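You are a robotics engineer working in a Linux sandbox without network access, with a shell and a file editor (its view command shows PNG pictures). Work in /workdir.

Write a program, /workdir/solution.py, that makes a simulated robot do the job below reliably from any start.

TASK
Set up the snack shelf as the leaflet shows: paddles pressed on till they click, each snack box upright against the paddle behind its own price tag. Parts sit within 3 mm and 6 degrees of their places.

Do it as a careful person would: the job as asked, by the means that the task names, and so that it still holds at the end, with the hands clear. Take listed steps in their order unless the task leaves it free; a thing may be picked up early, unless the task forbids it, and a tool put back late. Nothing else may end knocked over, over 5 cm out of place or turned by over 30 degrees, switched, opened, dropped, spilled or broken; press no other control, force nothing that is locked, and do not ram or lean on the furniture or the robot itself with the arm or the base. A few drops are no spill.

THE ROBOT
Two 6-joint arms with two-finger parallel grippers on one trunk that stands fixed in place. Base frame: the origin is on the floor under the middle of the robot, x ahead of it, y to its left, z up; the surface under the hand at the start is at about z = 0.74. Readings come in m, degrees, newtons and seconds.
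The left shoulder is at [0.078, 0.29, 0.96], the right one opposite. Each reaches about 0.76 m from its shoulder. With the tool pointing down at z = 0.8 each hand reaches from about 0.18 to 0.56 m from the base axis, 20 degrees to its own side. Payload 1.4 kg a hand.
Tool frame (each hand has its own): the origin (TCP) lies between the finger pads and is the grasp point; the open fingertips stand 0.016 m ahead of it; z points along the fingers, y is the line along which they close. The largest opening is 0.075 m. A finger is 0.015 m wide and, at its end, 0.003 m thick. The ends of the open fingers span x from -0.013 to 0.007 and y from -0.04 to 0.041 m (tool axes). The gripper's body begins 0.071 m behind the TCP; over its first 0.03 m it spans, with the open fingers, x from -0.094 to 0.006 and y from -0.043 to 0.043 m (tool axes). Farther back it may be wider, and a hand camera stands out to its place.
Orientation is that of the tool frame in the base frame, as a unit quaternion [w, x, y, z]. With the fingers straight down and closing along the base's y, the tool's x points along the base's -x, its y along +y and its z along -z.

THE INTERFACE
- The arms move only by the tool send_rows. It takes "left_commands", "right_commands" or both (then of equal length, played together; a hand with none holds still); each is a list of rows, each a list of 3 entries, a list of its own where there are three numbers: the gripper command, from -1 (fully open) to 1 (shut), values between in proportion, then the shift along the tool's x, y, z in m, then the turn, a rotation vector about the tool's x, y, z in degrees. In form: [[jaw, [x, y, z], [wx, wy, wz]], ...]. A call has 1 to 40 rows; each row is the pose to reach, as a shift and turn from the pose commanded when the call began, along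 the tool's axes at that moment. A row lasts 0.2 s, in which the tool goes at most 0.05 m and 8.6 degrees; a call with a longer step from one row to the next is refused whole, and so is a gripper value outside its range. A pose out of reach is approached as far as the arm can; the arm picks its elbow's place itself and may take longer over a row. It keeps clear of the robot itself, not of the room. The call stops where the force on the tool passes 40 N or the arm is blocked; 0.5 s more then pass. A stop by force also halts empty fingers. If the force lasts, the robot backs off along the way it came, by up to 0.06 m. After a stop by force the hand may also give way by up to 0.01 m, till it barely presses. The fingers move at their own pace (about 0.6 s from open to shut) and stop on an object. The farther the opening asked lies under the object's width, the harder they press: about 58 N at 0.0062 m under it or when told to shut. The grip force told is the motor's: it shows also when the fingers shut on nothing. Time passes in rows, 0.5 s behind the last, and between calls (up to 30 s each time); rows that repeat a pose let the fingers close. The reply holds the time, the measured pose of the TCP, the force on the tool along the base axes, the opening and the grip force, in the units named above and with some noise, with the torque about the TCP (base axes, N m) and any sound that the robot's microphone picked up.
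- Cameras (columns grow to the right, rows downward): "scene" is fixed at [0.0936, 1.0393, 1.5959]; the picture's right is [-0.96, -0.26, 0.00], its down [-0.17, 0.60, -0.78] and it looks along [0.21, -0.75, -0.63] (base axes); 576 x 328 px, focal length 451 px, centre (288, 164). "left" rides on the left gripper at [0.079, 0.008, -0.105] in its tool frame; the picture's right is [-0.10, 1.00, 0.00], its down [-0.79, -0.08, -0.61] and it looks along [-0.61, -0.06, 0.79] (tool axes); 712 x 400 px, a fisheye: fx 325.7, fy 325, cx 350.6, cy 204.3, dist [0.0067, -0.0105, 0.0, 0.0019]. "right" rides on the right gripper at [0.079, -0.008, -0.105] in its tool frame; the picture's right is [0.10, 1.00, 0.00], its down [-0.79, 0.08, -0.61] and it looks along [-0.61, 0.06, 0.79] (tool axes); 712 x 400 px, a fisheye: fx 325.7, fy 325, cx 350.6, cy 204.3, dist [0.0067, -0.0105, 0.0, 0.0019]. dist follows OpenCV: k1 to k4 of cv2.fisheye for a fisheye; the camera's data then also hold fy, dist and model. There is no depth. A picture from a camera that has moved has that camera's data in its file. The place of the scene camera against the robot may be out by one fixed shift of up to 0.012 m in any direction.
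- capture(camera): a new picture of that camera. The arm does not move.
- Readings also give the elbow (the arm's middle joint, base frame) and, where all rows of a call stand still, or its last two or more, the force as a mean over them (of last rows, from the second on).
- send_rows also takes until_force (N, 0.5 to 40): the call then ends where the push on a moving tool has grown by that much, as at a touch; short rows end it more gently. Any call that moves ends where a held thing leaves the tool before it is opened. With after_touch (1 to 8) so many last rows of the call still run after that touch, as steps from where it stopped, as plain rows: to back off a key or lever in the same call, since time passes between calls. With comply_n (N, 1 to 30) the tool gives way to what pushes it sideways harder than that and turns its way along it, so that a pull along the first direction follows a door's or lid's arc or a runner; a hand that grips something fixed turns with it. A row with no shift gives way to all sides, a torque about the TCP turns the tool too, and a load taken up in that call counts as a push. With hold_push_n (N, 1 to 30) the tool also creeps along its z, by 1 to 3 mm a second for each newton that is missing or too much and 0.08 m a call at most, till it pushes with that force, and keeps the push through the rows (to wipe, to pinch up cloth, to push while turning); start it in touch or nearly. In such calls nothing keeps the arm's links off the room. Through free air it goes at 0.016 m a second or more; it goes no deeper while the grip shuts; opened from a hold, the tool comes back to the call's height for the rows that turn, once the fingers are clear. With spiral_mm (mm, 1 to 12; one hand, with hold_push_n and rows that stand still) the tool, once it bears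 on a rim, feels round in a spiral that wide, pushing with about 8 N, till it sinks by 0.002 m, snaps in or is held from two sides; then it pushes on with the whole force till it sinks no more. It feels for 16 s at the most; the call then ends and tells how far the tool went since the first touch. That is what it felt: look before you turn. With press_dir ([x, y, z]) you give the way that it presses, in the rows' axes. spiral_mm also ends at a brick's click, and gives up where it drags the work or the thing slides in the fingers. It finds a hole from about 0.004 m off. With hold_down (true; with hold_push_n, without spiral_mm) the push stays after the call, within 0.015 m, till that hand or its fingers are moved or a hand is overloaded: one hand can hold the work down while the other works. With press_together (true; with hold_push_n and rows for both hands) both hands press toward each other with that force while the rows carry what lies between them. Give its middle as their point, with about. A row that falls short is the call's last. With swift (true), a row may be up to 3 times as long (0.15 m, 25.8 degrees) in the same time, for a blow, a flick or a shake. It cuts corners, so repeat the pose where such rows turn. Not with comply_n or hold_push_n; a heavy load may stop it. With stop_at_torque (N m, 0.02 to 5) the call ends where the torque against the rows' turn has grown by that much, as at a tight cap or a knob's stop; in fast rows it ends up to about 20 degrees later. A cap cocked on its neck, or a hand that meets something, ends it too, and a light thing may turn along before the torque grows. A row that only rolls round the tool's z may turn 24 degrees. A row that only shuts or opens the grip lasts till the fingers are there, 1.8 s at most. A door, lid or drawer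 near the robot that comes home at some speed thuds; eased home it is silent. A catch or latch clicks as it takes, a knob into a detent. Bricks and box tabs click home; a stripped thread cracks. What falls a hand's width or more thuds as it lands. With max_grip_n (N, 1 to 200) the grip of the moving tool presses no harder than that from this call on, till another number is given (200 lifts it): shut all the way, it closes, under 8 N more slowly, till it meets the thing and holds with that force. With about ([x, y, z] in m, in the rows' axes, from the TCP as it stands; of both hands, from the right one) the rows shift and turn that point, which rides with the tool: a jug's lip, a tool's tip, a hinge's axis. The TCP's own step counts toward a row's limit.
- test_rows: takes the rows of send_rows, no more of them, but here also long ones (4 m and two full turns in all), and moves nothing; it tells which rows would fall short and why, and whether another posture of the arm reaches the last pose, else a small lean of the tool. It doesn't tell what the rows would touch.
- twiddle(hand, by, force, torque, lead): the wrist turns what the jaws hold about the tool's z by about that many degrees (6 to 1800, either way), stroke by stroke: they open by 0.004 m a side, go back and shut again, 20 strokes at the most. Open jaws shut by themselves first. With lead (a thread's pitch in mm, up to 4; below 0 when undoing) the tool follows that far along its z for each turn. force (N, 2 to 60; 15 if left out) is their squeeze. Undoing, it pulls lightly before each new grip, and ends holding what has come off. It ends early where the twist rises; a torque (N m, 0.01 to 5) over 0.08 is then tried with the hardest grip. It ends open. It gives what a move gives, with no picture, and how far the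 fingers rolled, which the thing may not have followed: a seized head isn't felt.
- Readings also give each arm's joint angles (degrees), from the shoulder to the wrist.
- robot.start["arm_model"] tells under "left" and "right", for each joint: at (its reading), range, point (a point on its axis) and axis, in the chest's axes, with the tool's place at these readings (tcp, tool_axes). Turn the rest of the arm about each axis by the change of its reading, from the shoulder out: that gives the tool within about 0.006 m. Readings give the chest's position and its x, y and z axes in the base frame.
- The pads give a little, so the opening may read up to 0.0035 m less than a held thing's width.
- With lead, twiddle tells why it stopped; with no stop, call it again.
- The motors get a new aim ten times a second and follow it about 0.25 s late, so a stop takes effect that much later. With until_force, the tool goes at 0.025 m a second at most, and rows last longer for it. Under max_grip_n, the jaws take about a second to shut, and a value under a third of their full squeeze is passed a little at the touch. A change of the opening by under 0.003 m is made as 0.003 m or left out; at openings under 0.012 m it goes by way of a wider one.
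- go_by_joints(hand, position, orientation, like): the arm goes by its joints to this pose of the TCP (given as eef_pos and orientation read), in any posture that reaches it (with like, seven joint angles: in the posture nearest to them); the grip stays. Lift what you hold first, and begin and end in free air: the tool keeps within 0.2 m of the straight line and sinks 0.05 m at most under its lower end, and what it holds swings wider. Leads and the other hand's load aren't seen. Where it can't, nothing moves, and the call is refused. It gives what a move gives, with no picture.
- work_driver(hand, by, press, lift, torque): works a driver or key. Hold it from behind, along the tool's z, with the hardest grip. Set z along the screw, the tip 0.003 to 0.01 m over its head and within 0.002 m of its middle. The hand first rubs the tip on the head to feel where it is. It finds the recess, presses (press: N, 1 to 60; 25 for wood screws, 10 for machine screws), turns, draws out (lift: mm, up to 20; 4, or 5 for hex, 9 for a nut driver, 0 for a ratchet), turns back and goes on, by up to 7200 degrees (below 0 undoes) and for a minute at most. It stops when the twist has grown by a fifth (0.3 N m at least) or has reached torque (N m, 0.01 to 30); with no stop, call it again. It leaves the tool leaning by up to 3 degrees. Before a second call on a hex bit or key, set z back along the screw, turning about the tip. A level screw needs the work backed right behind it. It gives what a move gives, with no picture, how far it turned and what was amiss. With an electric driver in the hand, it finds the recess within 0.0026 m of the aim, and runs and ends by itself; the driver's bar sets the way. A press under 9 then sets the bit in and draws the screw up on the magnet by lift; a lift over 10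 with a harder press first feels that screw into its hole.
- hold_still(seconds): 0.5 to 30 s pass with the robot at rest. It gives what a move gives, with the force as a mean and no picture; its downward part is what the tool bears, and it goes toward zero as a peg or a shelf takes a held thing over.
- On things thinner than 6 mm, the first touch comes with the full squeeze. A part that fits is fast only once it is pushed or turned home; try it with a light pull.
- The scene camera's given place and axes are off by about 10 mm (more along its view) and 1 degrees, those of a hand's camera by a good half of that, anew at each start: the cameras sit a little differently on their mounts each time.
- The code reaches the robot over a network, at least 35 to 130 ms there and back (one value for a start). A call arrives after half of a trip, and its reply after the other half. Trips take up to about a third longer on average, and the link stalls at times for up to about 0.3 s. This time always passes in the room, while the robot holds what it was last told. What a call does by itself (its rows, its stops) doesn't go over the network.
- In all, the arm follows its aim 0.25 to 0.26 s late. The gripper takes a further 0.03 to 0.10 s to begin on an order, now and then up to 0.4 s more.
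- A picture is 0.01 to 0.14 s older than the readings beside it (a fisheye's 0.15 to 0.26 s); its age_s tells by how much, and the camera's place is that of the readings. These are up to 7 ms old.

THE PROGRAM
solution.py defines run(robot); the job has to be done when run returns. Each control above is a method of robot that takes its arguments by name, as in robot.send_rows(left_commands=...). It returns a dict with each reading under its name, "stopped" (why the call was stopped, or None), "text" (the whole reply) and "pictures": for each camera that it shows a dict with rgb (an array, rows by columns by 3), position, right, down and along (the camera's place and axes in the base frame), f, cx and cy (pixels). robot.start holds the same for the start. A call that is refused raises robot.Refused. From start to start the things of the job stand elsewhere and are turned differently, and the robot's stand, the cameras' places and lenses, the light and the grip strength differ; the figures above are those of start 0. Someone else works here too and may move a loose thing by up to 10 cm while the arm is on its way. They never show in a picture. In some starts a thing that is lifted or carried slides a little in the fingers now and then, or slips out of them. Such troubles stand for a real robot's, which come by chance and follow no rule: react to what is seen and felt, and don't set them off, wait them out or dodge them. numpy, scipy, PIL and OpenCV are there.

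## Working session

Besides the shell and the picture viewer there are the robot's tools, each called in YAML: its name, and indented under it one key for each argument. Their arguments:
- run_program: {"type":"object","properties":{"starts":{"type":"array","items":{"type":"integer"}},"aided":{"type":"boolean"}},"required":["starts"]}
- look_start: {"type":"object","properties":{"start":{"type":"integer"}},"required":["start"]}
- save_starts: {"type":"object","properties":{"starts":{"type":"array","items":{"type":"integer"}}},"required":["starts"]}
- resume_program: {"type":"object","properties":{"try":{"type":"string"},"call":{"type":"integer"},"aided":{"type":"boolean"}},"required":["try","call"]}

Start 0 reads:
time_s: 0.0
left_eef_pos: [0.2999, 0.1465, 0.9606]
left_orientation: [0.003, 0.006, 1.0, 0.002]
left_wrist_force: [0.0, -0.4, 0.0]
left_torque: [-0.02, 0.02, 0.04]
left_finger_gap: 0.0749
left_gripper_force: 0.1
left_joint angles: [28.6, 11.1, 0.0, 96.7, 72.0, 90.3, 27.9]
left_elbow: [0.1219, 0.266, 1.2191]
right_eef_pos: [0.279, -0.4334, 0.9901]
right_orientation: [-0.011, 0.006, 1.0, -0.002]
right_wrist_force: [-0.3, 0.3, -0.7]
right_torque: [-0.01, 0.01, -0.01]
right_finger_gap: 0.0749
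right_gripper_force: 0.0
right_joint angles: [-26.5, 6.0, 0.0, 96.3, 78.9, 90.8, -25.9]
right_elbow: [0.1021, -0.3209, 1.223]
chest position: [-0.0002, -0.0002, 0.9598]
chest axes: [[1.0, 0.0, 0.0], [0.0, 1.0, 0.0], [0.0, 0.0, 1.0]]
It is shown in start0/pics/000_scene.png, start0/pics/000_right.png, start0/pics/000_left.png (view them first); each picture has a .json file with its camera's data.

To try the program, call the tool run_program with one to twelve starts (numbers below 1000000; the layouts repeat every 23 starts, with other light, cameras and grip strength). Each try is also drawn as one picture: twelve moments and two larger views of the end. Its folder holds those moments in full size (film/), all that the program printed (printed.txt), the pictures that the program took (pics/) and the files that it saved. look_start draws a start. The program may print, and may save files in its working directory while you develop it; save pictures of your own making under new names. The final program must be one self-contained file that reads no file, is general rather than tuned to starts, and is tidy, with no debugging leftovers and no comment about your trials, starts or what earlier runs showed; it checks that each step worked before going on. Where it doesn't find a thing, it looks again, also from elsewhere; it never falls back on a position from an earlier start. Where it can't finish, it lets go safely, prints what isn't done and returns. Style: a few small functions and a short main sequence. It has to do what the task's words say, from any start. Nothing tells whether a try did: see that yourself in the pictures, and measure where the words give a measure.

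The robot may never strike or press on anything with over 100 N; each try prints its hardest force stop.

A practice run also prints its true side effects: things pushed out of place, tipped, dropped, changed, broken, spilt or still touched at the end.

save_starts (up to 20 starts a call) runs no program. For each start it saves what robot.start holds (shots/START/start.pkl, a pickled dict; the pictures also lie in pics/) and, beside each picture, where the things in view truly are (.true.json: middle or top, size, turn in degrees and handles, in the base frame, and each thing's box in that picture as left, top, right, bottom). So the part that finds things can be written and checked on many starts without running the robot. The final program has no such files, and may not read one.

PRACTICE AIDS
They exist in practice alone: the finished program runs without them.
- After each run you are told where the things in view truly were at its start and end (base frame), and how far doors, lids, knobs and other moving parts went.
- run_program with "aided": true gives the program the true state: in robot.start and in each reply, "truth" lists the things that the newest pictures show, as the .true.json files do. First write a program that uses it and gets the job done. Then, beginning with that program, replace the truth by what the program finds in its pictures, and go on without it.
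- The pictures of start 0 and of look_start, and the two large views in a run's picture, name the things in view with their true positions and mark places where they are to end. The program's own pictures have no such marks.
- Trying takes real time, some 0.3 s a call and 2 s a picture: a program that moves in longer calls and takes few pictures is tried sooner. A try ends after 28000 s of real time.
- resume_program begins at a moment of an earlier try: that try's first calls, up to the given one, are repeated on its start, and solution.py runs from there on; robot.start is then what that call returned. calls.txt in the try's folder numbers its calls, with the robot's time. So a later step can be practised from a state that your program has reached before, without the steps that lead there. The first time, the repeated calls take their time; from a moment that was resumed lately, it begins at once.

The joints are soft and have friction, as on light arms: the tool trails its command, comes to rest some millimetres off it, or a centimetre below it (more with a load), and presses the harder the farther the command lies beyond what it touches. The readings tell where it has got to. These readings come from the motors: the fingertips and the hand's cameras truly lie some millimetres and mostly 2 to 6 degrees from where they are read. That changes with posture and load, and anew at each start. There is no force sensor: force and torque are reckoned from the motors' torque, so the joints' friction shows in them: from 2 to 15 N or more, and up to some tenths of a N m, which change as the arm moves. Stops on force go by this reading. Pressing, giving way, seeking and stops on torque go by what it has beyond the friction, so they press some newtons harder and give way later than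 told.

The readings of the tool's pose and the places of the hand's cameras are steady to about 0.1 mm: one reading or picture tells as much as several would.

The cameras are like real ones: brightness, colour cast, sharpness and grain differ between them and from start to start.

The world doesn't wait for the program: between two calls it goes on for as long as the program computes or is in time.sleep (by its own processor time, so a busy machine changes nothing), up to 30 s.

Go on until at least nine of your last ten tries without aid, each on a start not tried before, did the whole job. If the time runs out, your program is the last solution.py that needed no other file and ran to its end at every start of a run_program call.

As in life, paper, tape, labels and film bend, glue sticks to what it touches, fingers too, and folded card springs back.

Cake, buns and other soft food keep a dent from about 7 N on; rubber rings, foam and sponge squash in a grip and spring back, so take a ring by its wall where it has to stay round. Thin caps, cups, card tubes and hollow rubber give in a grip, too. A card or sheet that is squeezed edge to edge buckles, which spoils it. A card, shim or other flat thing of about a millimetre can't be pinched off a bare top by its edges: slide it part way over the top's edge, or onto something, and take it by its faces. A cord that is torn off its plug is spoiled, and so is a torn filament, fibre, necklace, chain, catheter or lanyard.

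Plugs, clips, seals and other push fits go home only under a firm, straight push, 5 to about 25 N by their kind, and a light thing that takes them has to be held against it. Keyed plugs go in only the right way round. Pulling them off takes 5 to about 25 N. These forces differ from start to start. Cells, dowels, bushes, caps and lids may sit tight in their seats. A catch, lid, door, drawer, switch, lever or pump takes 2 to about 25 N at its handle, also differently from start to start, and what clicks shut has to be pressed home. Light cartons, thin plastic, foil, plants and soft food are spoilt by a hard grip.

```bash
cd /workdir; ls -laR . | head -50; cat start0/pics/*.json; nproc; free -g; python3 -V; python3 -c "import cv2, numpy, scipy; print(cv2.__version__, numpy.__version__, scipy.__version__)"
```

```text
.:
total 16
drwxr-xr-x  4 agent agent 4096 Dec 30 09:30 .
drwxr-xr-x 22 root  root  4096 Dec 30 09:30 ..
drwxr-xr-x  2 agent agent 4096 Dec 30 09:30 pics
drwxr-xr-x  3 agent agent 4096 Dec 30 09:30 start0

./pics:
total 8
drwxr-xr-x 2 agent agent 4096 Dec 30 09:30 .
drwxr-xr-x 4 agent agent 4096 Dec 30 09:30 ..

./start0:
total 12
drwxr-xr-x 3 agent agent 4096 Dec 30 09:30 .
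drwxr-xr-x 4 agent agent 4096 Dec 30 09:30 ..
drwxr-xr-x 2 agent agent 4096 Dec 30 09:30 pics

./start0/pics:
total 1196
drwxr-xr-x 2 agent agent   4096 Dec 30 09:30 .
drwxr-xr-x 3 agent agent   4096 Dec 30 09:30 ..
-rw-r--r-- 1 agent agent    270 Jan  1  1970 000_left.json
-rw-r--r-- 1 agent agent 428914 Jan  1  1970 000_left.png
-rw-r--r-- 1 agent agent    272 Jan  1  1970 000_right.json
-rw-r--r-- 1 agent agent 441405 Jan  1  1970 000_right.png
-rw-r--r-- 1 agent agent    198 Jan  1  1970 000_scene.json
-rw-r--r-- 1 agent agent 329419 Jan  1  1970 000_scene.png
{"position": [0.221, 0.1557, 1.0647], "right": [0.1104, 0.9939, 0.0023], "down": [0.783, -0.0885, 0.6156], "along": [0.6121, -0.0662, -0.7881], "f": 325.7, "cx": 350.6, "cy": 204.3, "fy": 325.0, "dist": [0.0067, -0.0105, 0.0, 0.0019], "model": "fisheye", "age_s": 0.179}{"position": [0.2018, -0.4408, 1.0958], "right": [-0.0857, 0.9963, -0.0021], "down": [0.8019, 0.0702, 0.5934], "along": [0.5914, 0.0491, -0.805], "f": 325.7, "cx": 350.6, "cy": 204.3, "fy": 325.0, "dist": [0.0067, -0.0105, 0.0, 0.0019], "model": "fisheye", "age_s": 0.183}{"position": [0.0936, 1.0393, 1.5959], "right": [-0.9646, -0.2638, 0.0], "down": [-0.165, 0.6031, -0.7804], "along": [0.2059, -0.7527, -0.6253], "f": 450.6, "cx": 288.0, "cy": 164.0, "age_s": 0.112}2
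               total        used        free      shared  buff/cache   available
Mem:               3           0           3           0           0           3
Swap:              0           0           0
Python 3.13.15
4.12.0 2.3.5 1.16.1
```

View /workdir/start0/pics/000_scene.png

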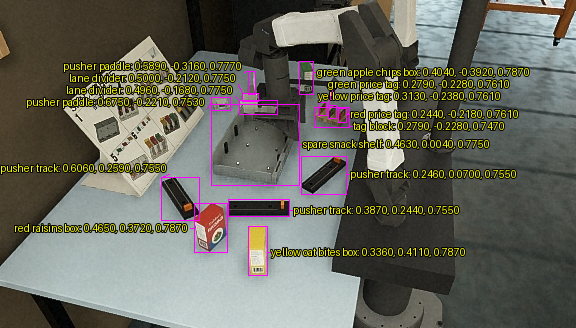

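View /workdir/start0/pics/000_right.png

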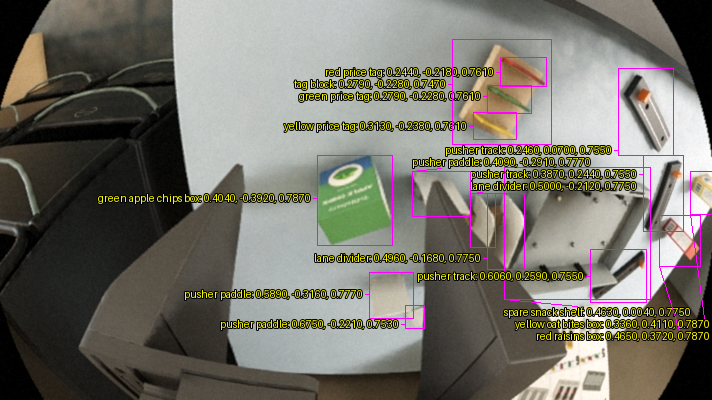

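View /workdir/start0/pics/000_left.png

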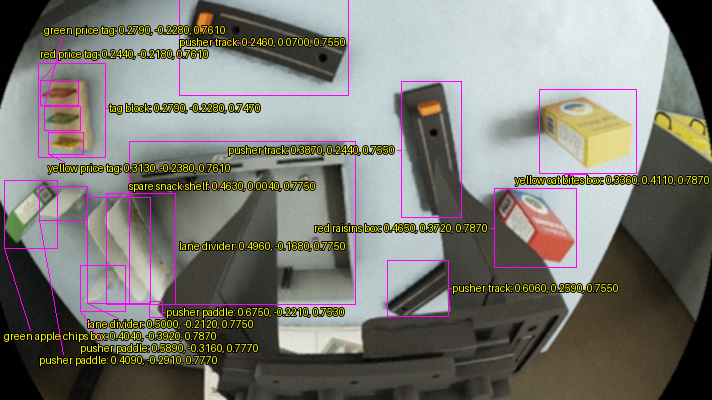

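save_starts:
  starts: [0,1,2,3,4,5,6,7,8,9,10,11]

```text
shots/0: start.pkl, pics/000_scene.true.json, pics/000_right.true.json, pics/000_left.true.json
shots/1: start.pkl, pics/000_scene.true.json, pics/000_right.true.json, pics/000_left.true.json
shots/2: start.pkl, pics/000_scene.true.json, pics/000_right.true.json, pics/000_left.true.json
shots/3: start.pkl, pics/000_scene.true.json, pics/000_right.true.json, pics/000_left.true.json
shots/4: start.pkl, pics/000_scene.true.json, pics/000_right.true.json, pics/000_left.true.json
shots/5: start.pkl, pics/000_scene.true.json, pics/000_right.true.json, pics/000_left.true.json
shots/6: start.pkl, pics/000_scene.true.json, pics/000_right.true.json, pics/000_left.true.json
shots/7: start.pkl, pics/000_scene.true.json, pics/000_right.true.json, pics/000_left.true.json
shots/8: start.pkl, pics/000_scene.true.json, pics/000_right.true.json, pics/000_left.true.json
shots/9: start.pkl, pics/000_scene.true.json, pics/000_right.true.json, pics/000_left.true.json
shots/10: start.pkl, pics/000_scene.true.json, pics/000_right.true.json, pics/000_left.true.json
shots/11: start.pkl, pics/000_scene.true.json, pics/000_right.true.json, pics/000_left.true.json
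```

look_start:
  start: 1

```text
time_s: 0.0
left_eef_pos: [0.3555, 0.2674, 0.9606]
left_orientation: [0.002, 0.003, 1.0, 0.005]
left_wrist_force: [-0.5, -0.8, -0.2]
left_torque: [-0.01, -0.02, -0.02]
left_finger_gap: 0.075
left_gripper_force: 0.2
left_joint angles: [5.8, 15.1, 0.0, 91.9, 72.9, 90.6, 5.4]
left_elbow: [0.1479, 0.291, 1.2149]
right_eef_pos: [0.2953, -0.4101, 0.9806]
right_orientation: [-0.007, 0.007, 1.0, -0.003]
right_wrist_force: [0.5, -0.4, -0.1]
right_torque: [0.0, 0.01, -0.04]
right_finger_gap: 0.075
right_gripper_force: 0.1
right_joint angles: [-21.2, 6.7, 0.0, 97.5, 76.4, 90.7, -20.5]
right_elbow: [0.1071, -0.3181, 1.2219]
chest position: [0.0, -0.0001, 0.9598]
chest axes: [[1.0, -0.0002, 0.0], [0.0002, 1.0, 0.0], [0.0, 0.0, 1.0]]
pictures: runs/002_start1/pics/000_scene.png, runs/002_start1/pics/000_right.png, runs/002_start1/pics/000_left.png
```

```bash
cd /workdir; ls -R shots/0 runs; for c in scene left right; do echo; echo $c; cat shots/0/pics/000_$c.true.json; done; python3 -c "
import pickle
s=pickle.load(open('shots/0/start.pkl','rb'))
for k,v in s.items():
    if k!='pictures': print(k,':',v)
for k,v in s['pictures'].items(): print(k,{a:(b.shape if hasattr(b,'shape') else b) for a,b in v.items()})
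"
```

```text
runs:
002_start1

runs/002_start1:
pics

runs/002_start1/pics:
000_left.json
000_left.png
000_right.json
000_right.png
000_scene.json
000_scene.png

shots/0:
pics
start.pkl

shots/0/pics:
000_left.json
000_left.png
000_left.true.json
000_right.json
000_right.png
000_right.true.json
000_scene.json
000_scene.png
000_scene.true.json

scene
{"time_s": 0.0, "things": [{"name": "spare snack shelf", "centre": [0.463, 0.004, 0.775], "size": [0.274, 0.188, 0.07], "yaw": -90.0, "tilt": 0, "foot_top_z": [0.74, 0.81], "box": [211, 104, 299, 185]}, {"name": "lane divider", "centre": [0.496, -0.168, 0.775], "size": [0.003, 0.168, 0.062], "yaw": -85.0, "tilt": 0, "foot_top_z": [0.744, 0.806], "box": [239, 100, 277, 114]}, {"name": "lane divider", "centre": [0.5, -0.212, 0.775], "size": [0.003, 0.168, 0.062], "yaw": -85.0, "tilt": 0, "foot_top_z": [0.744, 0.806], "box": [242, 93, 258, 101]}, {"name": "pusher track", "centre": [0.387, 0.244, 0.755], "size": [0.042, 0.16, 0.03], "yaw": 104.0, "tilt": 0, "foot_top_z": [0.74, 0.77], "box": [228, 199, 289, 216]}, {"name": "yellow price tag", "centre": [0.313, -0.238, 0.761], "size": [0.05, 0.004, 0.034], "yaw": -106.0, "tilt": 0, "foot_top_z": [0.744, 0.778], "box": [318, 102, 326, 115]}, {"name": "yellow oat bites box", "centre": [0.336, 0.411, 0.787], "size": [0.066, 0.036, 0.095], "yaw": -74.0, "tilt": 0, "foot_top_z": [0.74, 0.835], "box": [248, 226, 267, 275]}, {"name": "pusher track", "centre": [0.246, 0.07, 0.755], "size": [0.042, 0.16, 0.03], "yaw": 154.0, "tilt": 0, "foot_top_z": [0.74, 0.77], "box": [301, 156, 346, 194]}, {"name": "red price tag", "centre": [0.244, -0.218, 0.761], "size": [0.05, 0.004, 0.034], "yaw": -106.0, "tilt": 0, "foot_top_z": [0.744, 0.778], "box": [338, 108, 346, 122]}, {"name": "red raisins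 box", "centre": [0.465, 0.372, 0.787], "size": [0.066, 0.036, 0.095], "yaw": -108.0, "tilt": 0, "foot_top_z": [0.74, 0.835], "box": [194, 203, 227, 252]}, {"name": "pusher track", "centre": [0.606, 0.259, 0.755], "size": [0.042, 0.16, 0.03], "yaw": 48.0, "tilt": 0, "foot_top_z": [0.74, 0.77], "box": [161, 177, 199, 220]}, {"name": "green price tag", "centre": [0.279, -0.228, 0.761], "size": [0.05, 0.004, 0.034], "yaw": -106.0, "tilt": 0, "foot_top_z": [0.744, 0.778], "box": [328, 105, 336, 118]}, {"name": "green apple chips box", "centre": [0.404, -0.392, 0.787], "size": [0.066, 0.036, 0.095], "yaw": -63.0, "tilt": 0, "foot_top_z": [0.74, 0.835], "box": [299, 61, 313, 94]}, {"name": "pusher paddle", "centre": [0.675, -0.221, 0.753], "size": [0.054, 0.026, 0.075], "yaw": 33.0, "tilt": 90, "foot_top_z": [0.74, 0.766], "box": [211, 97, 230, 110]}, {"name": "pusher paddle", "centre": [0.589, -0.316, 0.777], "size": [0.054, 0.026, 0.075], "yaw": -72.0, "tilt": 0, "foot_top_z": [0.74, 0.815], "box": [248, 71, 255, 94]}, {"name": "pusher paddle", "centre": [0.409, -0.291, 0.777], "size": [0.054, 0.026, 0.075], "yaw": -98.0, "tilt": 0, "foot_top_z": [0.74, 0.815]}, {"name": "tag block", "centre": [0.279, -0.228, 0.747], "size": [0.068, 0.096, 0.014], "yaw": -106.0, "tilt": 0, "foot_top_z": [0.74, 0.754], "box": [314, 107, 349, 127]}]}
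left
{"time_s": 0.0, "things": [{"name": "spare snack shelf", "centre": [0.463, 0.004, 0.775], "size": [0.274, 0.188, 0.07], "yaw": -90.0, "tilt": 0, "foot_top_z": [0.74, 0.81], "box": [129, 141, 355, 304]}, {"name": "lane divider", "centre": [0.496, -0.168, 0.775], "size": [0.003, 0.168, 0.062], "yaw": -85.0, "tilt": 0, "foot_top_z": [0.744, 0.806], "box": [106, 193, 175, 304]}, {"name": "lane divider", "centre": [0.5, -0.212, 0.775], "size": [0.003, 0.168, 0.062], "yaw": -85.0, "tilt": 0, "foot_top_z": [0.744, 0.806], "box": [87, 197, 150, 303]}, {"name": "pusher track", "centre": [0.387, 0.244, 0.755], "size": [0.042, 0.16, 0.03], "yaw": 104.0, "tilt": 0, "foot_top_z": [0.74, 0.77], "box": [401, 81, 461, 217]}, {"name": "yellow price tag", "centre": [0.313, -0.238, 0.761], "size": [0.05, 0.004, 0.034], "yaw": -106.0, "tilt": 0, "foot_top_z": [0.744, 0.778], "box": [48, 132, 83, 154]}, {"name": "yellow oat bites box", "centre": [0.336, 0.411, 0.787], "size": [0.066, 0.036, 0.095], "yaw": -74.0, "tilt": 0, "foot_top_z": [0.74, 0.835], "box": [539, 89, 636, 173]}, {"name": "pusher track", "centre": [0.246, 0.07, 0.755], "size": [0.042, 0.16, 0.03], "yaw": 154.0, "tilt": 0, "foot_top_z": [0.74, 0.77], "box": [179, -15, 348, 95]}, {"name": "red price tag", "centre": [0.244, -0.218, 0.761], "size": [0.05, 0.004, 0.034], "yaw": -106.0, "tilt": 0, "foot_top_z": [0.744, 0.778], "box": [40, 80, 78, 105]}, {"name": "red raisins box", "centre": [0.465, 0.372, 0.787], "size": [0.066, 0.036, 0.095], "yaw": -108.0, "tilt": 0, "foot_top_z": [0.74, 0.835], "box": [494, 188, 576, 267]}, {"name": "pusher track", "centre": [0.606, 0.259, 0.755], "size": [0.042, 0.16, 0.03], "yaw": 48.0, "tilt": 0, "foot_top_z": [0.74, 0.77], "box": [387, 260, 448, 316]}, {"name": "green price tag", "centre":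 [0.279, -0.228, 0.761], "size": [0.05, 0.004, 0.034], "yaw": -106.0, "tilt": 0, "foot_top_z": [0.744, 0.778], "box": [44, 106, 80, 130]}, {"name": "green apple chips box", "centre": [0.404, -0.392, 0.787], "size": [0.066, 0.036, 0.095], "yaw": -63.0, "tilt": 0, "foot_top_z": [0.74, 0.835], "box": [4, 180, 57, 248]}, {"name": "pusher paddle", "centre": [0.675, -0.221, 0.753], "size": [0.054, 0.026, 0.075], "yaw": 33.0, "tilt": 90, "foot_top_z": [0.74, 0.766], "box": [149, 301, 162, 317]}, {"name": "pusher paddle", "centre": [0.589, -0.316, 0.777], "size": [0.054, 0.026, 0.075], "yaw": -72.0, "tilt": 0, "foot_top_z": [0.74, 0.815], "box": [80, 265, 125, 311]}, {"name": "pusher paddle", "centre": [0.409, -0.291, 0.777], "size": [0.054, 0.026, 0.075], "yaw": -98.0, "tilt": 0, "foot_top_z": [0.74, 0.815], "box": [39, 186, 87, 220]}, {"name": "tag block", "centre": [0.279, -0.228, 0.747], "size": [0.068, 0.096, 0.014], "yaw": -106.0, "tilt": 0, "foot_top_z": [0.74, 0.754], "box": [38, 63, 105, 157]}]}
right
{"time_s": 0.0, "things": [{"name": "spare snack shelf", "centre": [0.463, 0.004, 0.775], "size": [0.274, 0.188, 0.07], "yaw": -90.0, "tilt": 0, "foot_top_z": [0.74, 0.81], "box": [504, 167, 650, 299]}, {"name": "lane divider", "centre": [0.496, -0.168, 0.775], "size": [0.003, 0.168, 0.062], "yaw": -85.0, "tilt": 0, "foot_top_z": [0.744, 0.806], "box": [487, 193, 524, 269]}, {"name": "lane divider", "centre": [0.5, -0.212, 0.775], "size": [0.003, 0.168, 0.062], "yaw": -85.0, "tilt": 0, "foot_top_z": [0.744, 0.806], "box": [470, 193, 495, 247]}, {"name": "pusher track", "centre": [0.387, 0.244, 0.755], "size": [0.042, 0.16, 0.03], "yaw": 104.0, "tilt": 0, "foot_top_z": [0.74, 0.77], "box": [643, 155, 683, 231]}, {"name": "yellow price tag", "centre": [0.313, -0.238, 0.761],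 "size": [0.05, 0.004, 0.034], "yaw": -106.0, "tilt": 0, "foot_top_z": [0.744, 0.778], "box": [473, 112, 516, 139]}, {"name": "yellow oat bites box", "centre": [0.336, 0.411, 0.787], "size": [0.066, 0.036, 0.095], "yaw": -74.0, "tilt": 0, "foot_top_z": [0.74, 0.835], "box": [690, 171, 719, 214]}, {"name": "pusher track", "centre": [0.246, 0.07, 0.755], "size": [0.042, 0.16, 0.03], "yaw": 154.0, "tilt": 0, "foot_top_z": [0.74, 0.77], "box": [618, 68, 673, 155]}, {"name": "red price tag", "centre": [0.244, -0.218, 0.761], "size": [0.05, 0.004, 0.034], "yaw": -106.0, "tilt": 0, "foot_top_z": [0.744, 0.778], "box": [500, 57, 546, 86]}, {"name": "red raisins box", "centre": [0.465, 0.372, 0.787], "size": [0.066, 0.036, 0.095], "yaw": -108.0, "tilt": 0, "foot_top_z": [0.74, 0.835], "box": [659, 215, 700, 266]}, {"name": "pusher track", "centre": [0.606, 0.259, 0.755], "size": [0.042, 0.16, 0.03], "yaw": 48.0, "tilt": 0, "foot_top_z": [0.74, 0.77], "box": [590, 249, 646, 302]}, {"name": "green price tag", "centre": [0.279, -0.228, 0.761], "size": [0.05, 0.004, 0.034], "yaw": -106.0, "tilt": 0, "foot_top_z": [0.744, 0.778], "box": [487, 85, 531, 113]}, {"name": "green apple chips box", "centre": [0.404, -0.392, 0.787], "size": [0.066, 0.036, 0.095], "yaw": -63.0, "tilt": 0, "foot_top_z": [0.74, 0.835], "box": [317, 155, 392, 245]}, {"name": "pusher paddle", "centre": [0.675, -0.221, 0.753], "size": [0.054, 0.026, 0.075], "yaw": 33.0, "tilt": 90, "foot_top_z": [0.74, 0.766], "box": [405, 305, 424, 328]}, {"name": "pusher paddle", "centre": [0.589, -0.316, 0.777], "size": [0.054, 0.026, 0.075], "yaw": -72.0, "tilt": 0, "foot_top_z": [0.74, 0.815], "box": [369, 272, 413, 318]}, {"name": "pusher paddle", "centre": [0.409, -0.291, 0.777], "size": [0.054, 0.026, 0.075], "yaw": -98.0,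 "tilt": 0, "foot_top_z": [0.74, 0.815], "box": [412, 171, 470, 216]}, {"name": "tag block", "centre": [0.279, -0.228, 0.747], "size": [0.068, 0.096, 0.014], "yaw": -106.0, "tilt": 0, "foot_top_z": [0.74, 0.754], "box": [452, 39, 551, 144]}]}stopped : None
text : time_s: 0.0
left_eef_pos: [0.2999, 0.1465, 0.9606]
left_orientation: [0.003, 0.006, 1.0, 0.002]
left_wrist_force: [0.0, -0.4, 0.0]
left_torque: [-0.02, 0.02, 0.04]
left_finger_gap: 0.0749
left_gripper_force: 0.1
left_joint angles: [28.6, 11.1, 0.0, 96.7, 72.0, 90.3, 27.9]
left_elbow: [0.1219, 0.266, 1.2191]
right_eef_pos: [0.279, -0.4334, 0.9901]
right_orientation: [-0.011, 0.006, 1.0, -0.002]
right_wrist_force: [-0.3, 0.3, -0.7]
right_torque: [-0.01, 0.01, -0.01]
right_finger_gap: 0.0749
right_gripper_force: 0.0
right_joint angles: [-26.5, 6.0, 0.0, 96.3, 78.9, 90.8, -25.9]
right_elbow: [0.1021, -0.3209, 1.223]
chest position: [-0.0002, -0.0002, 0.9598]
chest axes: [[1.0, 0.0, 0.0], [0.0, 1.0, 0.0], [0.0, 0.0, 1.0]]
time_s : 0.0
left_eef_pos : [0.2999, 0.1465, 0.9606]
left_orientation : [0.003, 0.006, 1.0, 0.002]
left_wrist_force : [0.0, -0.4, 0.0]
left_torque : [-0.02, 0.02, 0.04]
left_finger_gap : 0.0749
left_gripper_force : 0.1
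left_joint angles : [28.6, 11.1, 0.0, 96.7, 72.0, 90.3, 27.9]
left_elbow : [0.1219, 0.266, 1.2191]
right_eef_pos : [0.279, -0.4334, 0.9901]
right_orientation : [-0.011, 0.006, 1.0, -0.002]
right_wrist_force : [-0.3, 0.3, -0.7]
right_torque : [-0.01, 0.01, -0.01]
right_finger_gap : 0.0749
right_gripper_force : 0.0
right_joint angles : [-26.5, 6.0, 0.0, 96.3, 78.9, 90.8, -25.9]
right_elbow : [0.1021, -0.3209, 1.223]
chest position : [-0.0002, -0.0002, 0.9598]
chest axes : [[1.0, 0.0, 0.0], [0.0, 1.0, 0.0], [0.0, 0.0, 1.0]]
arm_model : {'left': {'at': [28.6, 11.1, 0.0, 96.74, 71.99, 90.28, 27.87], 'range': [[-148.0, 173.0], [-88.0, 118.0], [0.0, 0.0], [2.0, 175.0], [-88.0, 88.0], [2.0, 178.0], [-118.0, 118.0]], 'point': [[0.06, 0.3, -0.0409], [0.0775, 0.2904, 0.0], [0.0775, 0.2904, 0.0], [0.1222, 0.2661, 0.2591], [0.3431, 0.1456, 0.2411], [0.378, 0.1267, 0.1672], [0.3434, 0.1457, 0.1318]], 'axis': [[0.0, 0.0, -1.0], [0.4787, 0.878, 0.0], [0.0, 0.0, 0.0], [0.4787, 0.878, 0.0], [0.4787, 0.878, 0.0], [0.878, -0.4787, 0.003], [-0.0049, -0.0028, 1.0]], 'slides': [False, False, False, False, False, False, False], 'tcp': [0.3001, 0.1466, 0.0006], 'tool_axes': [[-0.9999, 0.0127, -0.0049], [0.0127, 0.9999, 0.0029], [0.0049, 0.0028, -1.0]]}, 'right': {'at': [-26.55, 5.97, 0.0, 96.26, 78.85, 90.79, -25.88], 'range': [[-148.0, 173.0], [-88.0, 118.0], [0.0, 0.0], [2.0, 175.0], [-88.0, 88.0], [2.0, 178.0], [-118.0, 118.0]], 'point': [[0.06, -0.3, -0.0409], [0.0779, -0.3089, 0.0], [0.0779, -0.3089, 0.0], [0.1025, -0.3212, 0.2626], [0.328, -0.4339, 0.2693], [0.3621, -0.4509, 0.1946], [0.326, -0.4334, 0.16]], 'axis': [[0.0, 0.0, 1.0], [0.447, 0.8946, 0.0], [0.0, 0.0, 0.0], [0.447, 0.8946, 0.0], [0.447, 0.8946, 0.0], [-0.8944, 0.4469, 0.0189], [-0.0231, -0.0039, -0.9997]], 'slides': [False,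 False, False, False, False, False, False], 'tcp': [0.279, -0.4334, 0.0301], 'tool_axes': [[-0.9997, 0.0115, 0.0231], [0.0114, 0.9999, -0.0042], [-0.0231, -0.0039, -0.9997]]}}
scene {'position': (3,), 'right': (3,), 'down': (3,), 'along': (3,), 'f': 450.6, 'cx': 288.0, 'cy': 164.0, 'age_s': 0.112, 'rgb': (328, 576, 3)}
right {'position': (3,), 'right': (3,), 'down': (3,), 'along': (3,), 'f': 325.7, 'cx': 350.6, 'cy': 204.3, 'fy': 325.0, 'dist': (4,), 'model': 'fisheye', 'age_s': 0.183, 'rgb': (400, 712, 3)}
left {'position': (3,), 'right': (3,), 'down': (3,), 'along': (3,), 'f': 325.7, 'cx': 350.6, 'cy': 204.3, 'fy': 325.0, 'dist': (4,), 'model': 'fisheye', 'age_s': 0.179, 'rgb': (400, 712, 3)}
```

View /workdir/runs/002_start1/pics/000_scene.png

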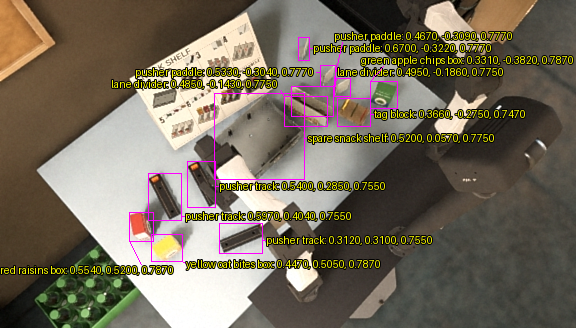

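```bash
cd /workdir; mkdir -p v; python3 -c "
import pickle, cv2, numpy as np
ims=[]
for i in range(12):
    s=pickle.load(open(f'shots/{i}/start.pkl','rb'))
    ims.append(s['pictures']['scene']['rgb'][:,:,::-1]); print(i, s['pictures']['scene']['position'], [im.shape for im in ims[-1:]], s['left_eef_pos'], s['right_eef_pos'], s['pictures']['left']['f'], s['pictures']['left']['cx'],s['pictures']['left']['cy'], s['pictures']['left']['rgb'].shape)
g=np.vstack([np.hstack(ims[r*3:r*3+3]) for r in range(4)])
cv2.imwrite('v/a.png',g)
cv2.imwrite('v/b.png',cv2.resize(ims[0],None,fx=3,fy=3,interpolation=cv2.INTER_CUBIC))
"
```

```text
0 [0.0936 1.0393 1.5959] [(328, 576, 3)] [0.2999, 0.1465, 0.9606] [0.279, -0.4334, 0.9901] 325.7 350.6 204.3 (400, 712, 3)
1 [0.055  0.4378 2.1443] [(328, 576, 3)] [0.3555, 0.2674, 0.9606] [0.2953, -0.4101, 0.9806] 325.7 350.6 204.3 (400, 712, 3)
2 [0.0639 0.4946 1.6985] [(328, 576, 3)] [0.3216, 0.2308, 0.9598] [0.2864, -0.4182, 0.9567] 325.7 350.6 204.3 (400, 712, 3)
3 [0.3071 0.7618 1.414 ] [(328, 576, 3)] [0.3054, 0.1395, 0.9612] [0.2644, -0.463, 0.9583] 325.7 350.6 204.3 (400, 712, 3)
4 [-0.0632 -1.1205  2.1745] [(328, 576, 3)] [0.2673, 0.0613, 0.9609] [0.2454, -0.4849, 0.9589] 325.7 350.6 204.3 (400, 712, 3)
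5 [-0.4382 -1.0631  1.9904] [(328, 576, 3)] [0.2933, 0.1584, 1.0152] [0.2715, -0.4502, 0.9953] 325.7 350.6 204.3 (400, 712, 3)
6 [ 0.2754 -0.6185  1.6955] [(328, 576, 3)] [0.3095, 0.1242, 0.9606] [0.2594, -0.4708, 0.9579] 325.7 350.6 204.3 (400, 712, 3)
7 [0.0803 0.2839 1.8164] [(328, 576, 3)] [0.307, 0.2504, 0.9592] [0.3044, -0.3833, 0.9575] 325.7 350.6 204.3 (400, 712, 3)
8 [-0.3101  0.5937  1.8356] [(328, 576, 3)] [0.2666, 0.0456, 0.9638] [0.2377, -0.4899, 0.9808] 325.7 350.6 204.3 (400, 712, 3)
9 [0.1604 0.6478 1.3775] [(328, 576, 3)] [0.3016, 0.1426, 0.9612] [0.2612, -0.4674, 1.003] 325.7 350.6 204.3 (400, 712, 3)
10 [0.0883 0.4051 1.843 ] [(328, 576, 3)] [0.2634, 0.3256, 0.9593] [0.3162, -0.3471, 0.9571] 325.7 350.6 204.3 (400, 712, 3)
11 [0.3431 0.4305 1.6605] [(328, 576, 3)] [0.2479, 0.1128, 1.0185] [0.2522, -0.4743, 0.9606] 325.7 350.6 204.3 (400, 712, 3)
```

View /workdir/v/a.png

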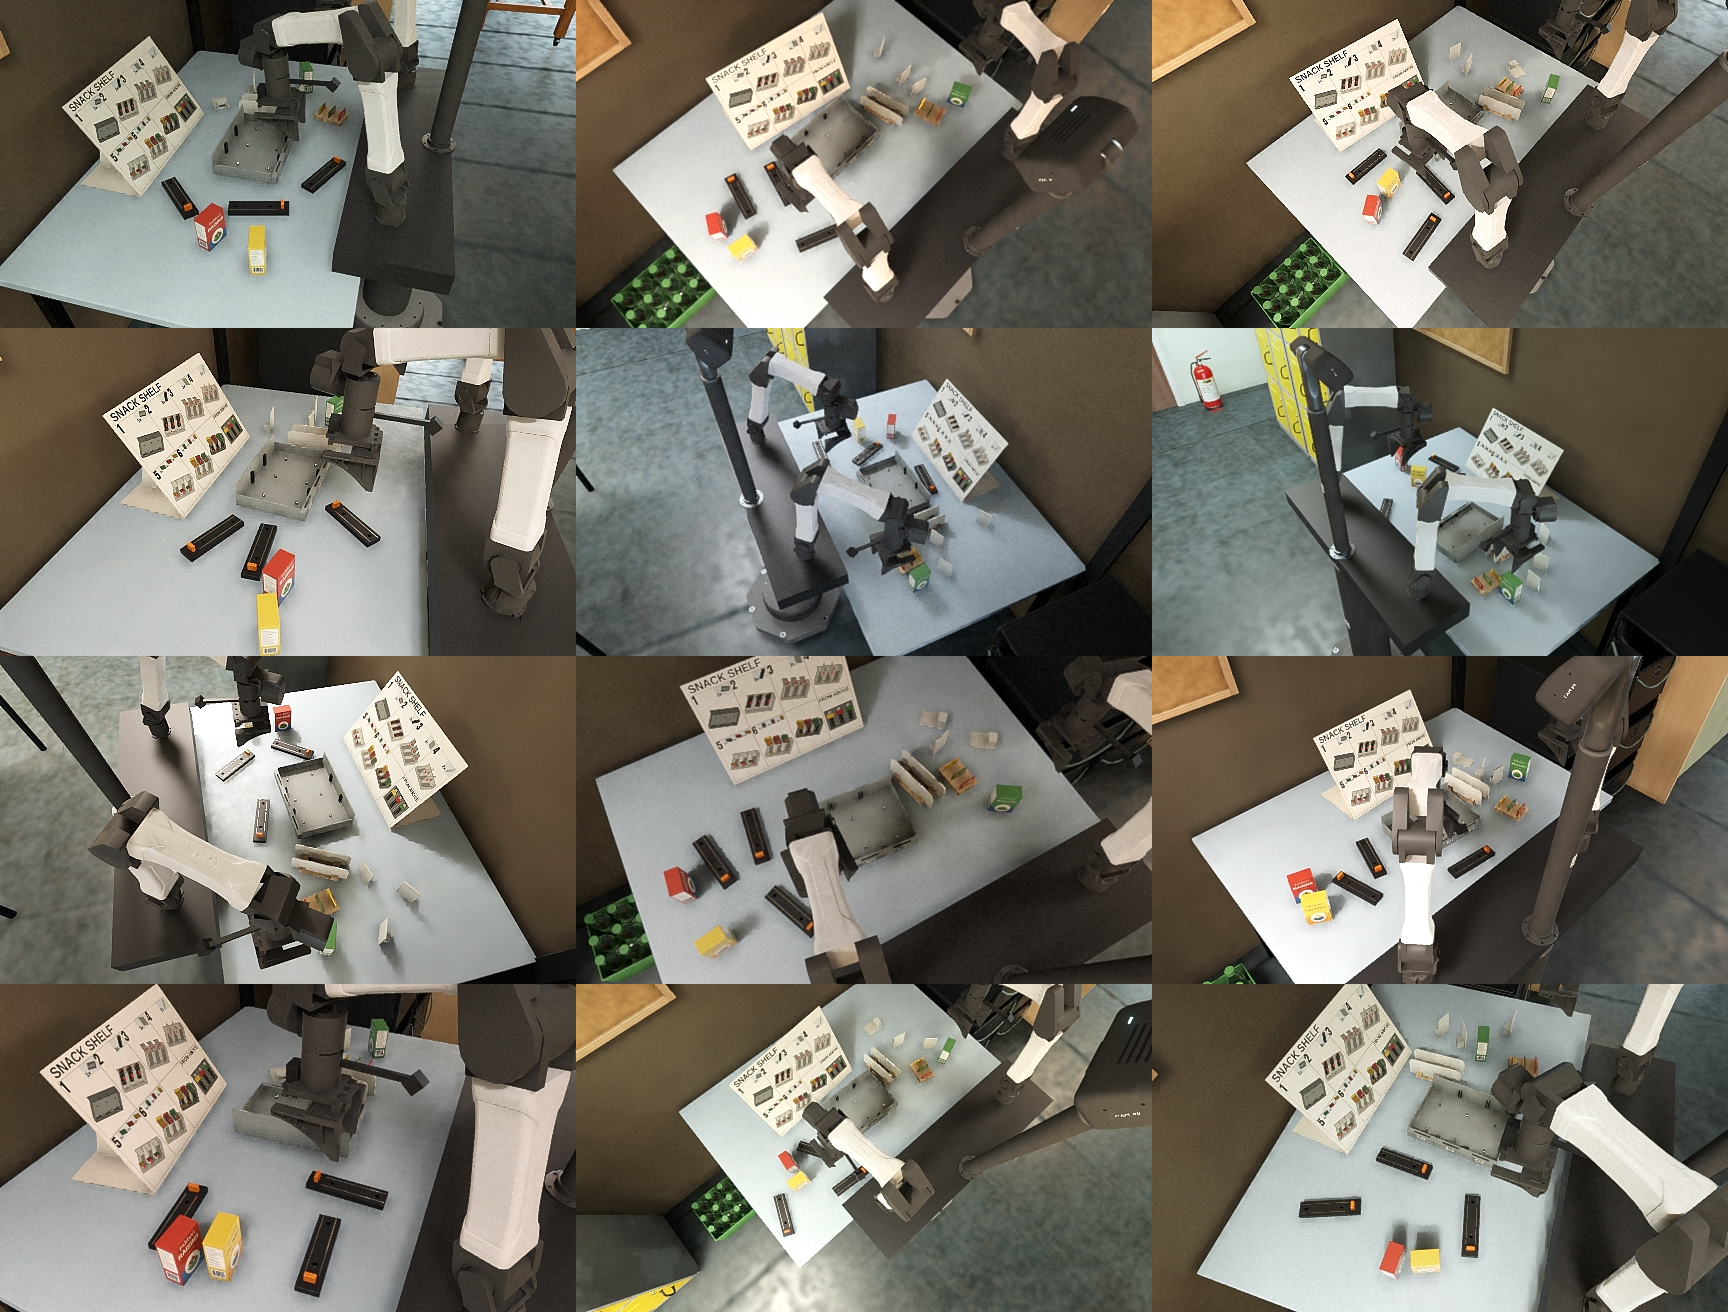

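View /workdir/v/b.png

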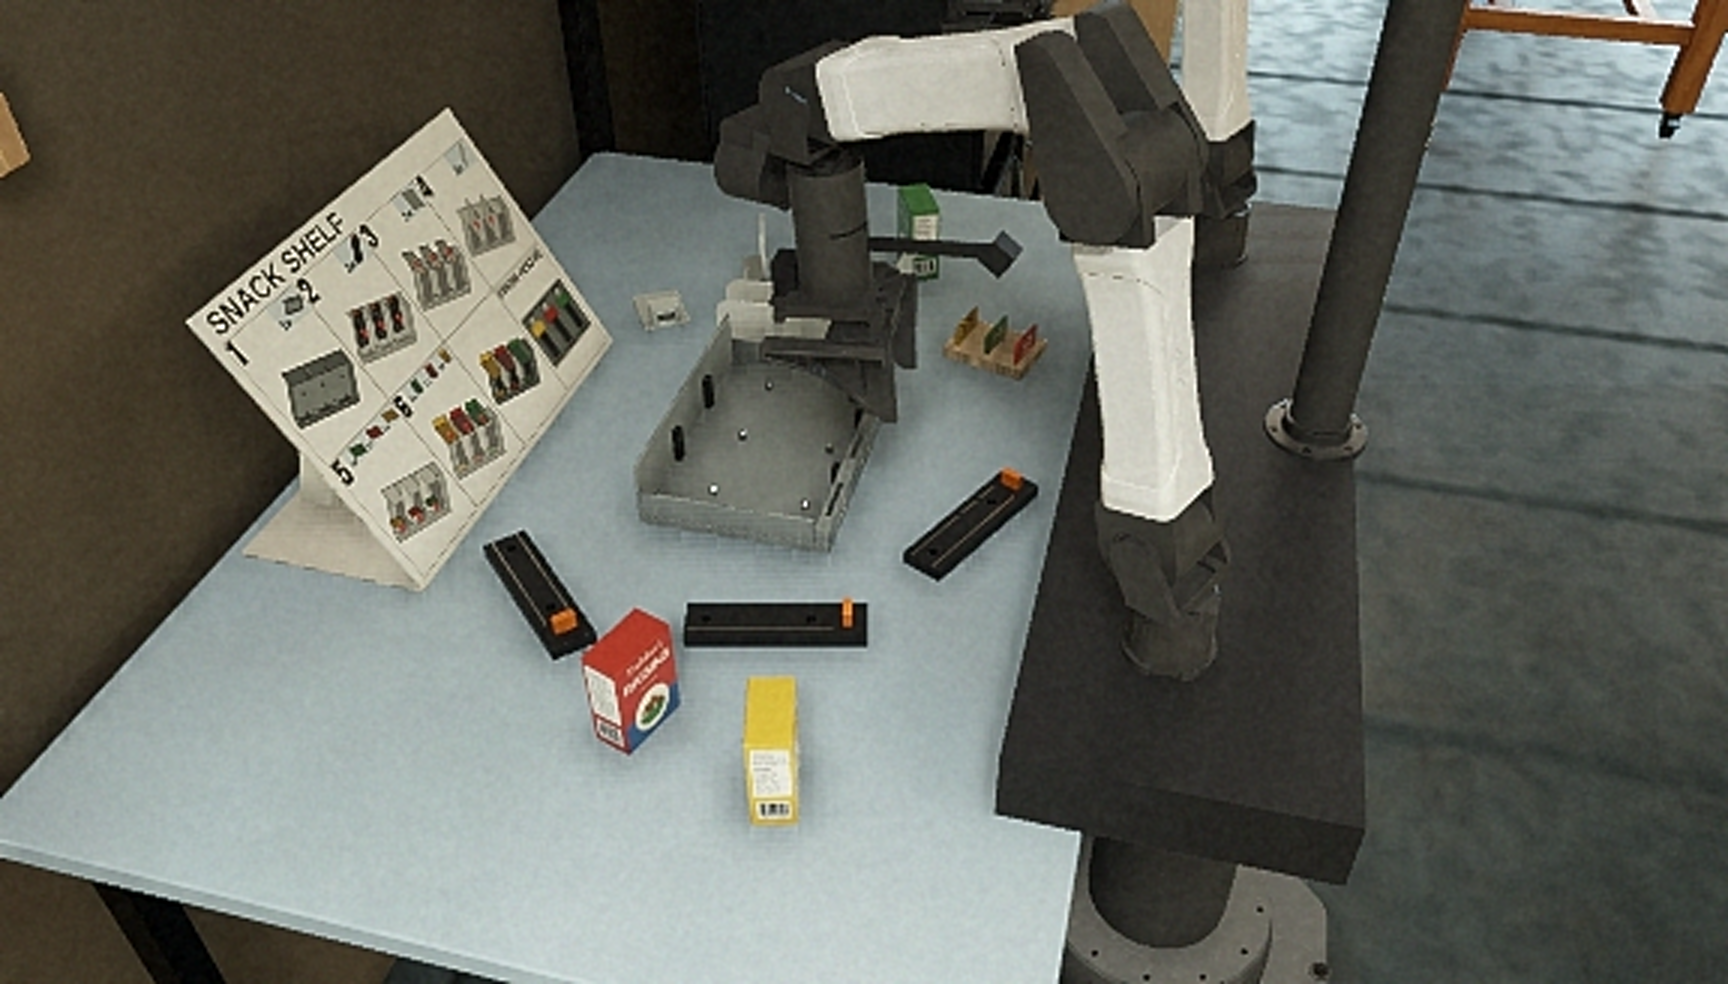

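save_starts:
  starts: [12,13,14,15,16,17,18,19,20,21,22,23,24]

```text
shots/12: start.pkl, pics/000_scene.true.json, pics/000_right.true.json, pics/000_left.true.json
shots/13: start.pkl, pics/000_scene.true.json, pics/000_right.true.json, pics/000_left.true.json
shots/14: start.pkl, pics/000_scene.true.json, pics/000_right.true.json, pics/000_left.true.json
shots/15: start.pkl, pics/000_scene.true.json, pics/000_right.true.json, pics/000_left.true.json
shots/16: start.pkl, pics/000_scene.true.json, pics/000_right.true.json, pics/000_left.true.json
shots/17: start.pkl, pics/000_scene.true.json, pics/000_right.true.json, pics/000_left.true.json
shots/18: start.pkl, pics/000_scene.true.json, pics/000_right.true.json, pics/000_left.true.json
shots/19: start.pkl, pics/000_scene.true.json, pics/000_right.true.json, pics/000_left.true.json
shots/20: start.pkl, pics/000_scene.true.json, pics/000_right.true.json, pics/000_left.true.json
shots/21: start.pkl, pics/000_scene.true.json, pics/000_right.true.json, pics/000_left.true.json
shots/22: start.pkl, pics/000_scene.true.json, pics/000_right.true.json, pics/000_left.true.json
shots/23: start.pkl, pics/000_scene.true.json, pics/000_right.true.json, pics/000_left.true.json
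shots/24: start.pkl, pics/000_scene.true.json, pics/000_right.true.json, pics/000_left.true.json
```

```bash
cd /workdir; cat > tab.py <<'E'
import json,sys
for i in range(25):
    T={}
    for c in ('scene','left','right'):
        for t in json.load(open(f'shots/{i}/pics/000_{c}.true.json'))['things']:
            T[(t['name'],tuple(t['centre']))]=t
    s=f'{i:2d} '
    for key,ab in (('spare snack shelf','S'),('pusher track','T'),('lane divider','D'),('pusher paddle','P'),('tag block','K'),('yellow oat','y'),('red rais','r'),('green apple','g')):
        for (n,c),t in T.items():
            if n.startswith(key):
                s+=f"{ab}{int(c[0]*1000)},{int(c[1]*1000)}@{int(t['yaw'])}"+(f"t{t['tilt']}z{int(c[2]*1000)}" if t['tilt'] else '')+' '
    s+=' z0='+str(min(t['foot_top_z'][0] for t in T.values()))
    oth=set(n for n,c in T)-{'spare snack shelf','pusher track','lane divider','pusher paddle','tag block','yellow oat bites box','red raisins box','green apple chips box','red price tag','green price tag','yellow price tag'}
    print(s,oth or '')
E
python3 tab.py
```

```text
 0 S463,4@-90 T387,244@104 T246,70@154 T606,259@48 D496,-168@-85 D500,-212@-85 P675,-221@33t90z753 P589,-316@-72 P409,-291@-98 K279,-228@-106 y336,411@-74 r465,372@-108 g404,-392@-63  z0=0.74 
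 1 S520,57@-89 T312,310@159 T540,285@-105 T597,404@-104 D485,-143@-76 D495,-186@-76 P670,-322@-59 P467,-309@-102 P533,-304@-85 K366,-275@-74 y447,505@-98 r554,520@153 g331,-382@-155  z0=0.74 
 2 S495,-3@-90 T346,206@84 T578,316@-2 T255,366@-172 D372,-193@-75 D383,-236@-75 P700,-305@-104 P609,-283@-74 P447,-422@-110t90z753 K405,-315@-90 y450,317@-81 r421,416@-55 g270,-388@-68  z0=0.74 
 3 S529,-57@-94 T331,62@-131 T641,200@-27 T521,210@3 D492,-234@-91 D491,-278@-91 P669,-333@-83 P535,-344@-97 P543,-454@-84 K345,-354@-53 y439,408@-69 r449,304@-106 g460,-436@-115  z0=0.74 
 4 S490,-90@-87 T483,136@-67 T642,-99@175 T297,214@176 D517,-278@-88 D518,-322@-88 P743,-378@-61 P537,-385@-66 P504,-499@-64 K399,-417@-82 y490,246@88 r631,208@-122 g389,-511@9  z0=0.74 
 5 S418,-92@-172 T234,196@137 T643,325@13 T603,149@139 D492,-236@-88 D493,-280@-88 P655,-312@-103 P536,-398@-67 P449,-448@-88 K325,-340@-95 y459,265@131 r469,424@82 g352,-427@-89  z0=0.74 
 6 S518,-10@-86 T335,-59@164 T289,193@-55 T508,220@-127 D488,-236@-118 D467,-275@-118 P699,-398@-57 P602,-318@-77 P590,-494@-117 K440,-374@-81 y363,383@-79 r498,348@-178 g429,-472@-111  z0=0.74 
 7 S461,107@-96 T347,353@112 T581,358@82 T565,481@101 D508,-87@-77 D518,-130@-77 P676,-269@137t90z753 P589,-224@-73 P543,-360@143t90z753 K474,-224@-84 y357,539@-82 r527,568@-5 g341,-278@-123  z0=0.74 
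 8 S471,-111@-95 T278,-102@174 T502,119@75 T435,218@-74 D520,-299@-84 D525,-343@-84 P660,-442@-68t90z753 P551,-420@-59 P494,-446@-88 K351,-371@-80 y428,352@-118 r517,341@-107 g452,-527@-159  z0=0.74 
 9 S493,-131@5 T318,46@-88 T581,242@-172 T311,209@7 D457,-279@-101 D448,-322@-101 P637,-305@37t90z753 P541,-402@1t90z753 P529,-505@-109 K448,-406@-95 y448,293@-80 r507,328@-90 g428,-542@-60  z0=0.74 
10 S425,123@-92 T399,372@120 T289,624@67 T219,344@176 D497,-52@-86 D501,-96@-86 P685,-188@177t90z753 P552,-214@-100 P449,-309@-130 K378,-201@-105 y341,498@-93 r424,481@173 g363,-323@-67  z0=0.74 
11 S462,-104@173 T584,65@86 T356,178@13 T724,248@111 D597,-252@-91 D597,-296@-91 P641,-453@-111 P561,-420@-62 P420,-528@-92 K336,-378@-79 y435,306@22 r507,328@-90 g483,-397@-78  z0=0.74 
12 S508,-134@14 T573,89@-85 T557,186@-106 T459,418@76 D458,-298@-87 D461,-342@-87 P637,-388@14t90z753 P483,-430@-105 P522,-505@-77 y412,276@-83 r483,299@8 g421,-524@41  z0=0.74 {'divider rack'}
13 S494,-62@-84 T521,173@86 T332,21@170 T653,278@-175 D457,-256@-93 D455,-300@-93 P600,-322@-88 P596,-392@-92 P564,-473@-53 K455,-365@-90 y341,393@-54 r396,273@-97 g479,-493@-78  z0=0.74 
14 S493,94@-89 T424,316@118 T619,362@-29 T377,445@-80 D444,-89@-96 D439,-133@-96 P620,-172@-91 P566,-227@-72 P653,-287@-105 K445,-227@-90 y378,560@-56 r476,593@-23 g353,-320@-119  z0=0.74 
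15 S524,43@-86 T545,244@-75 T327,144@12 T304,361@-79 D483,-150@-81 D490,-194@-81 P785,-196@-61 P660,-251@99t90z753 P628,-338@-62 K455,-265@-90 y405,491@-113 r614,432@-71 g371,-356@-42  z0=0.74 
16 S550,13@-74 T305,147@-15 T471,246@-76 T476,352@-94 D408,-190@-98 D402,-234@-98 P623,-348@-124 P553,-273@-111 P573,-434@-118 K449,-325@-93 y353,336@-96 r608,384@-91 g447,-465@56  z0=0.74 
17 S539,-48@-92 T519,142@85 T487,216@-90 T273,178@29 D451,-231@-82 D457,-274@-82 P640,-438@-130t90z753 P617,-347@-93 P454,-493@-89 K416,-361@-87 y527,292@-118 r643,389@94 g311,-430@60  z0=0.74 
18 S524,143@-71 T288,158@-171 T419,378@-121 T559,510@-11 D593,-58@-99 D587,-102@-99 P633,-207@88t90z753 P517,-196@-107 P549,-333@-94t90z753 K342,-141@-89 y313,492@-4 r467,519@-109 g385,-338@147  z0=0.74 
19 S441,-41@-92 T587,-98@7 T264,-66@-157 T352,171@64 D350,-223@-96 D346,-267@-96 P613,-414@45t90z753 P566,-305@-126 P509,-456@-89 y465,281@-120 r549,306@-55 g394,-463@-80  z0=0.74 {'divider rack'}
20 S477,54@-100 T409,243@-91 T420,307@-93 T274,499@-32 D378,-142@-95 D374,-186@-95 P630,-263@-70 P571,-196@-87 P528,-380@-161t90z753 K415,-270@-84 y418,390@-115 r472,505@-63 g314,-295@-115  z0=0.74 
21 S477,5@-92 T491,203@-105 T259,212@159 T435,324@-95 D385,-190@-93 D382,-233@-93 P629,-326@117t90z753 P454,-306@-95 P503,-433@-135t90z753 y392,464@162 r573,415@-57 g339,-434@-134  z0=0.74 {'divider rack'}
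22 S470,48@-89 T280,312@-2 T239,-18@-47 T295,540@-25 D519,-145@-86 D523,-189@-86 P594,-273@72t90z753 P498,-260@-108 P560,-379@-104 K402,-269@-95 y427,383@-78 r460,529@167 g420,-410@-66  z0=0.74 
23 S463,4@-90 T387,244@104 T246,70@154 T606,259@48 D496,-168@-85 D500,-212@-85 P675,-221@33t90z753 P589,-316@-72 P409,-291@-98 K278,-228@-106 y336,411@-74 r465,371@-108 g404,-392@-63  z0=0.74 
24 S520,57@-89 T312,310@159 T540,285@-105 T597,404@-104 D485,-143@-76 D495,-186@-76 P670,-322@-59 P467,-309@-102 P533,-304@-85 K366,-275@-74 y447,505@-98 r554,520@153 g331,-382@-155  z0=0.74 
```

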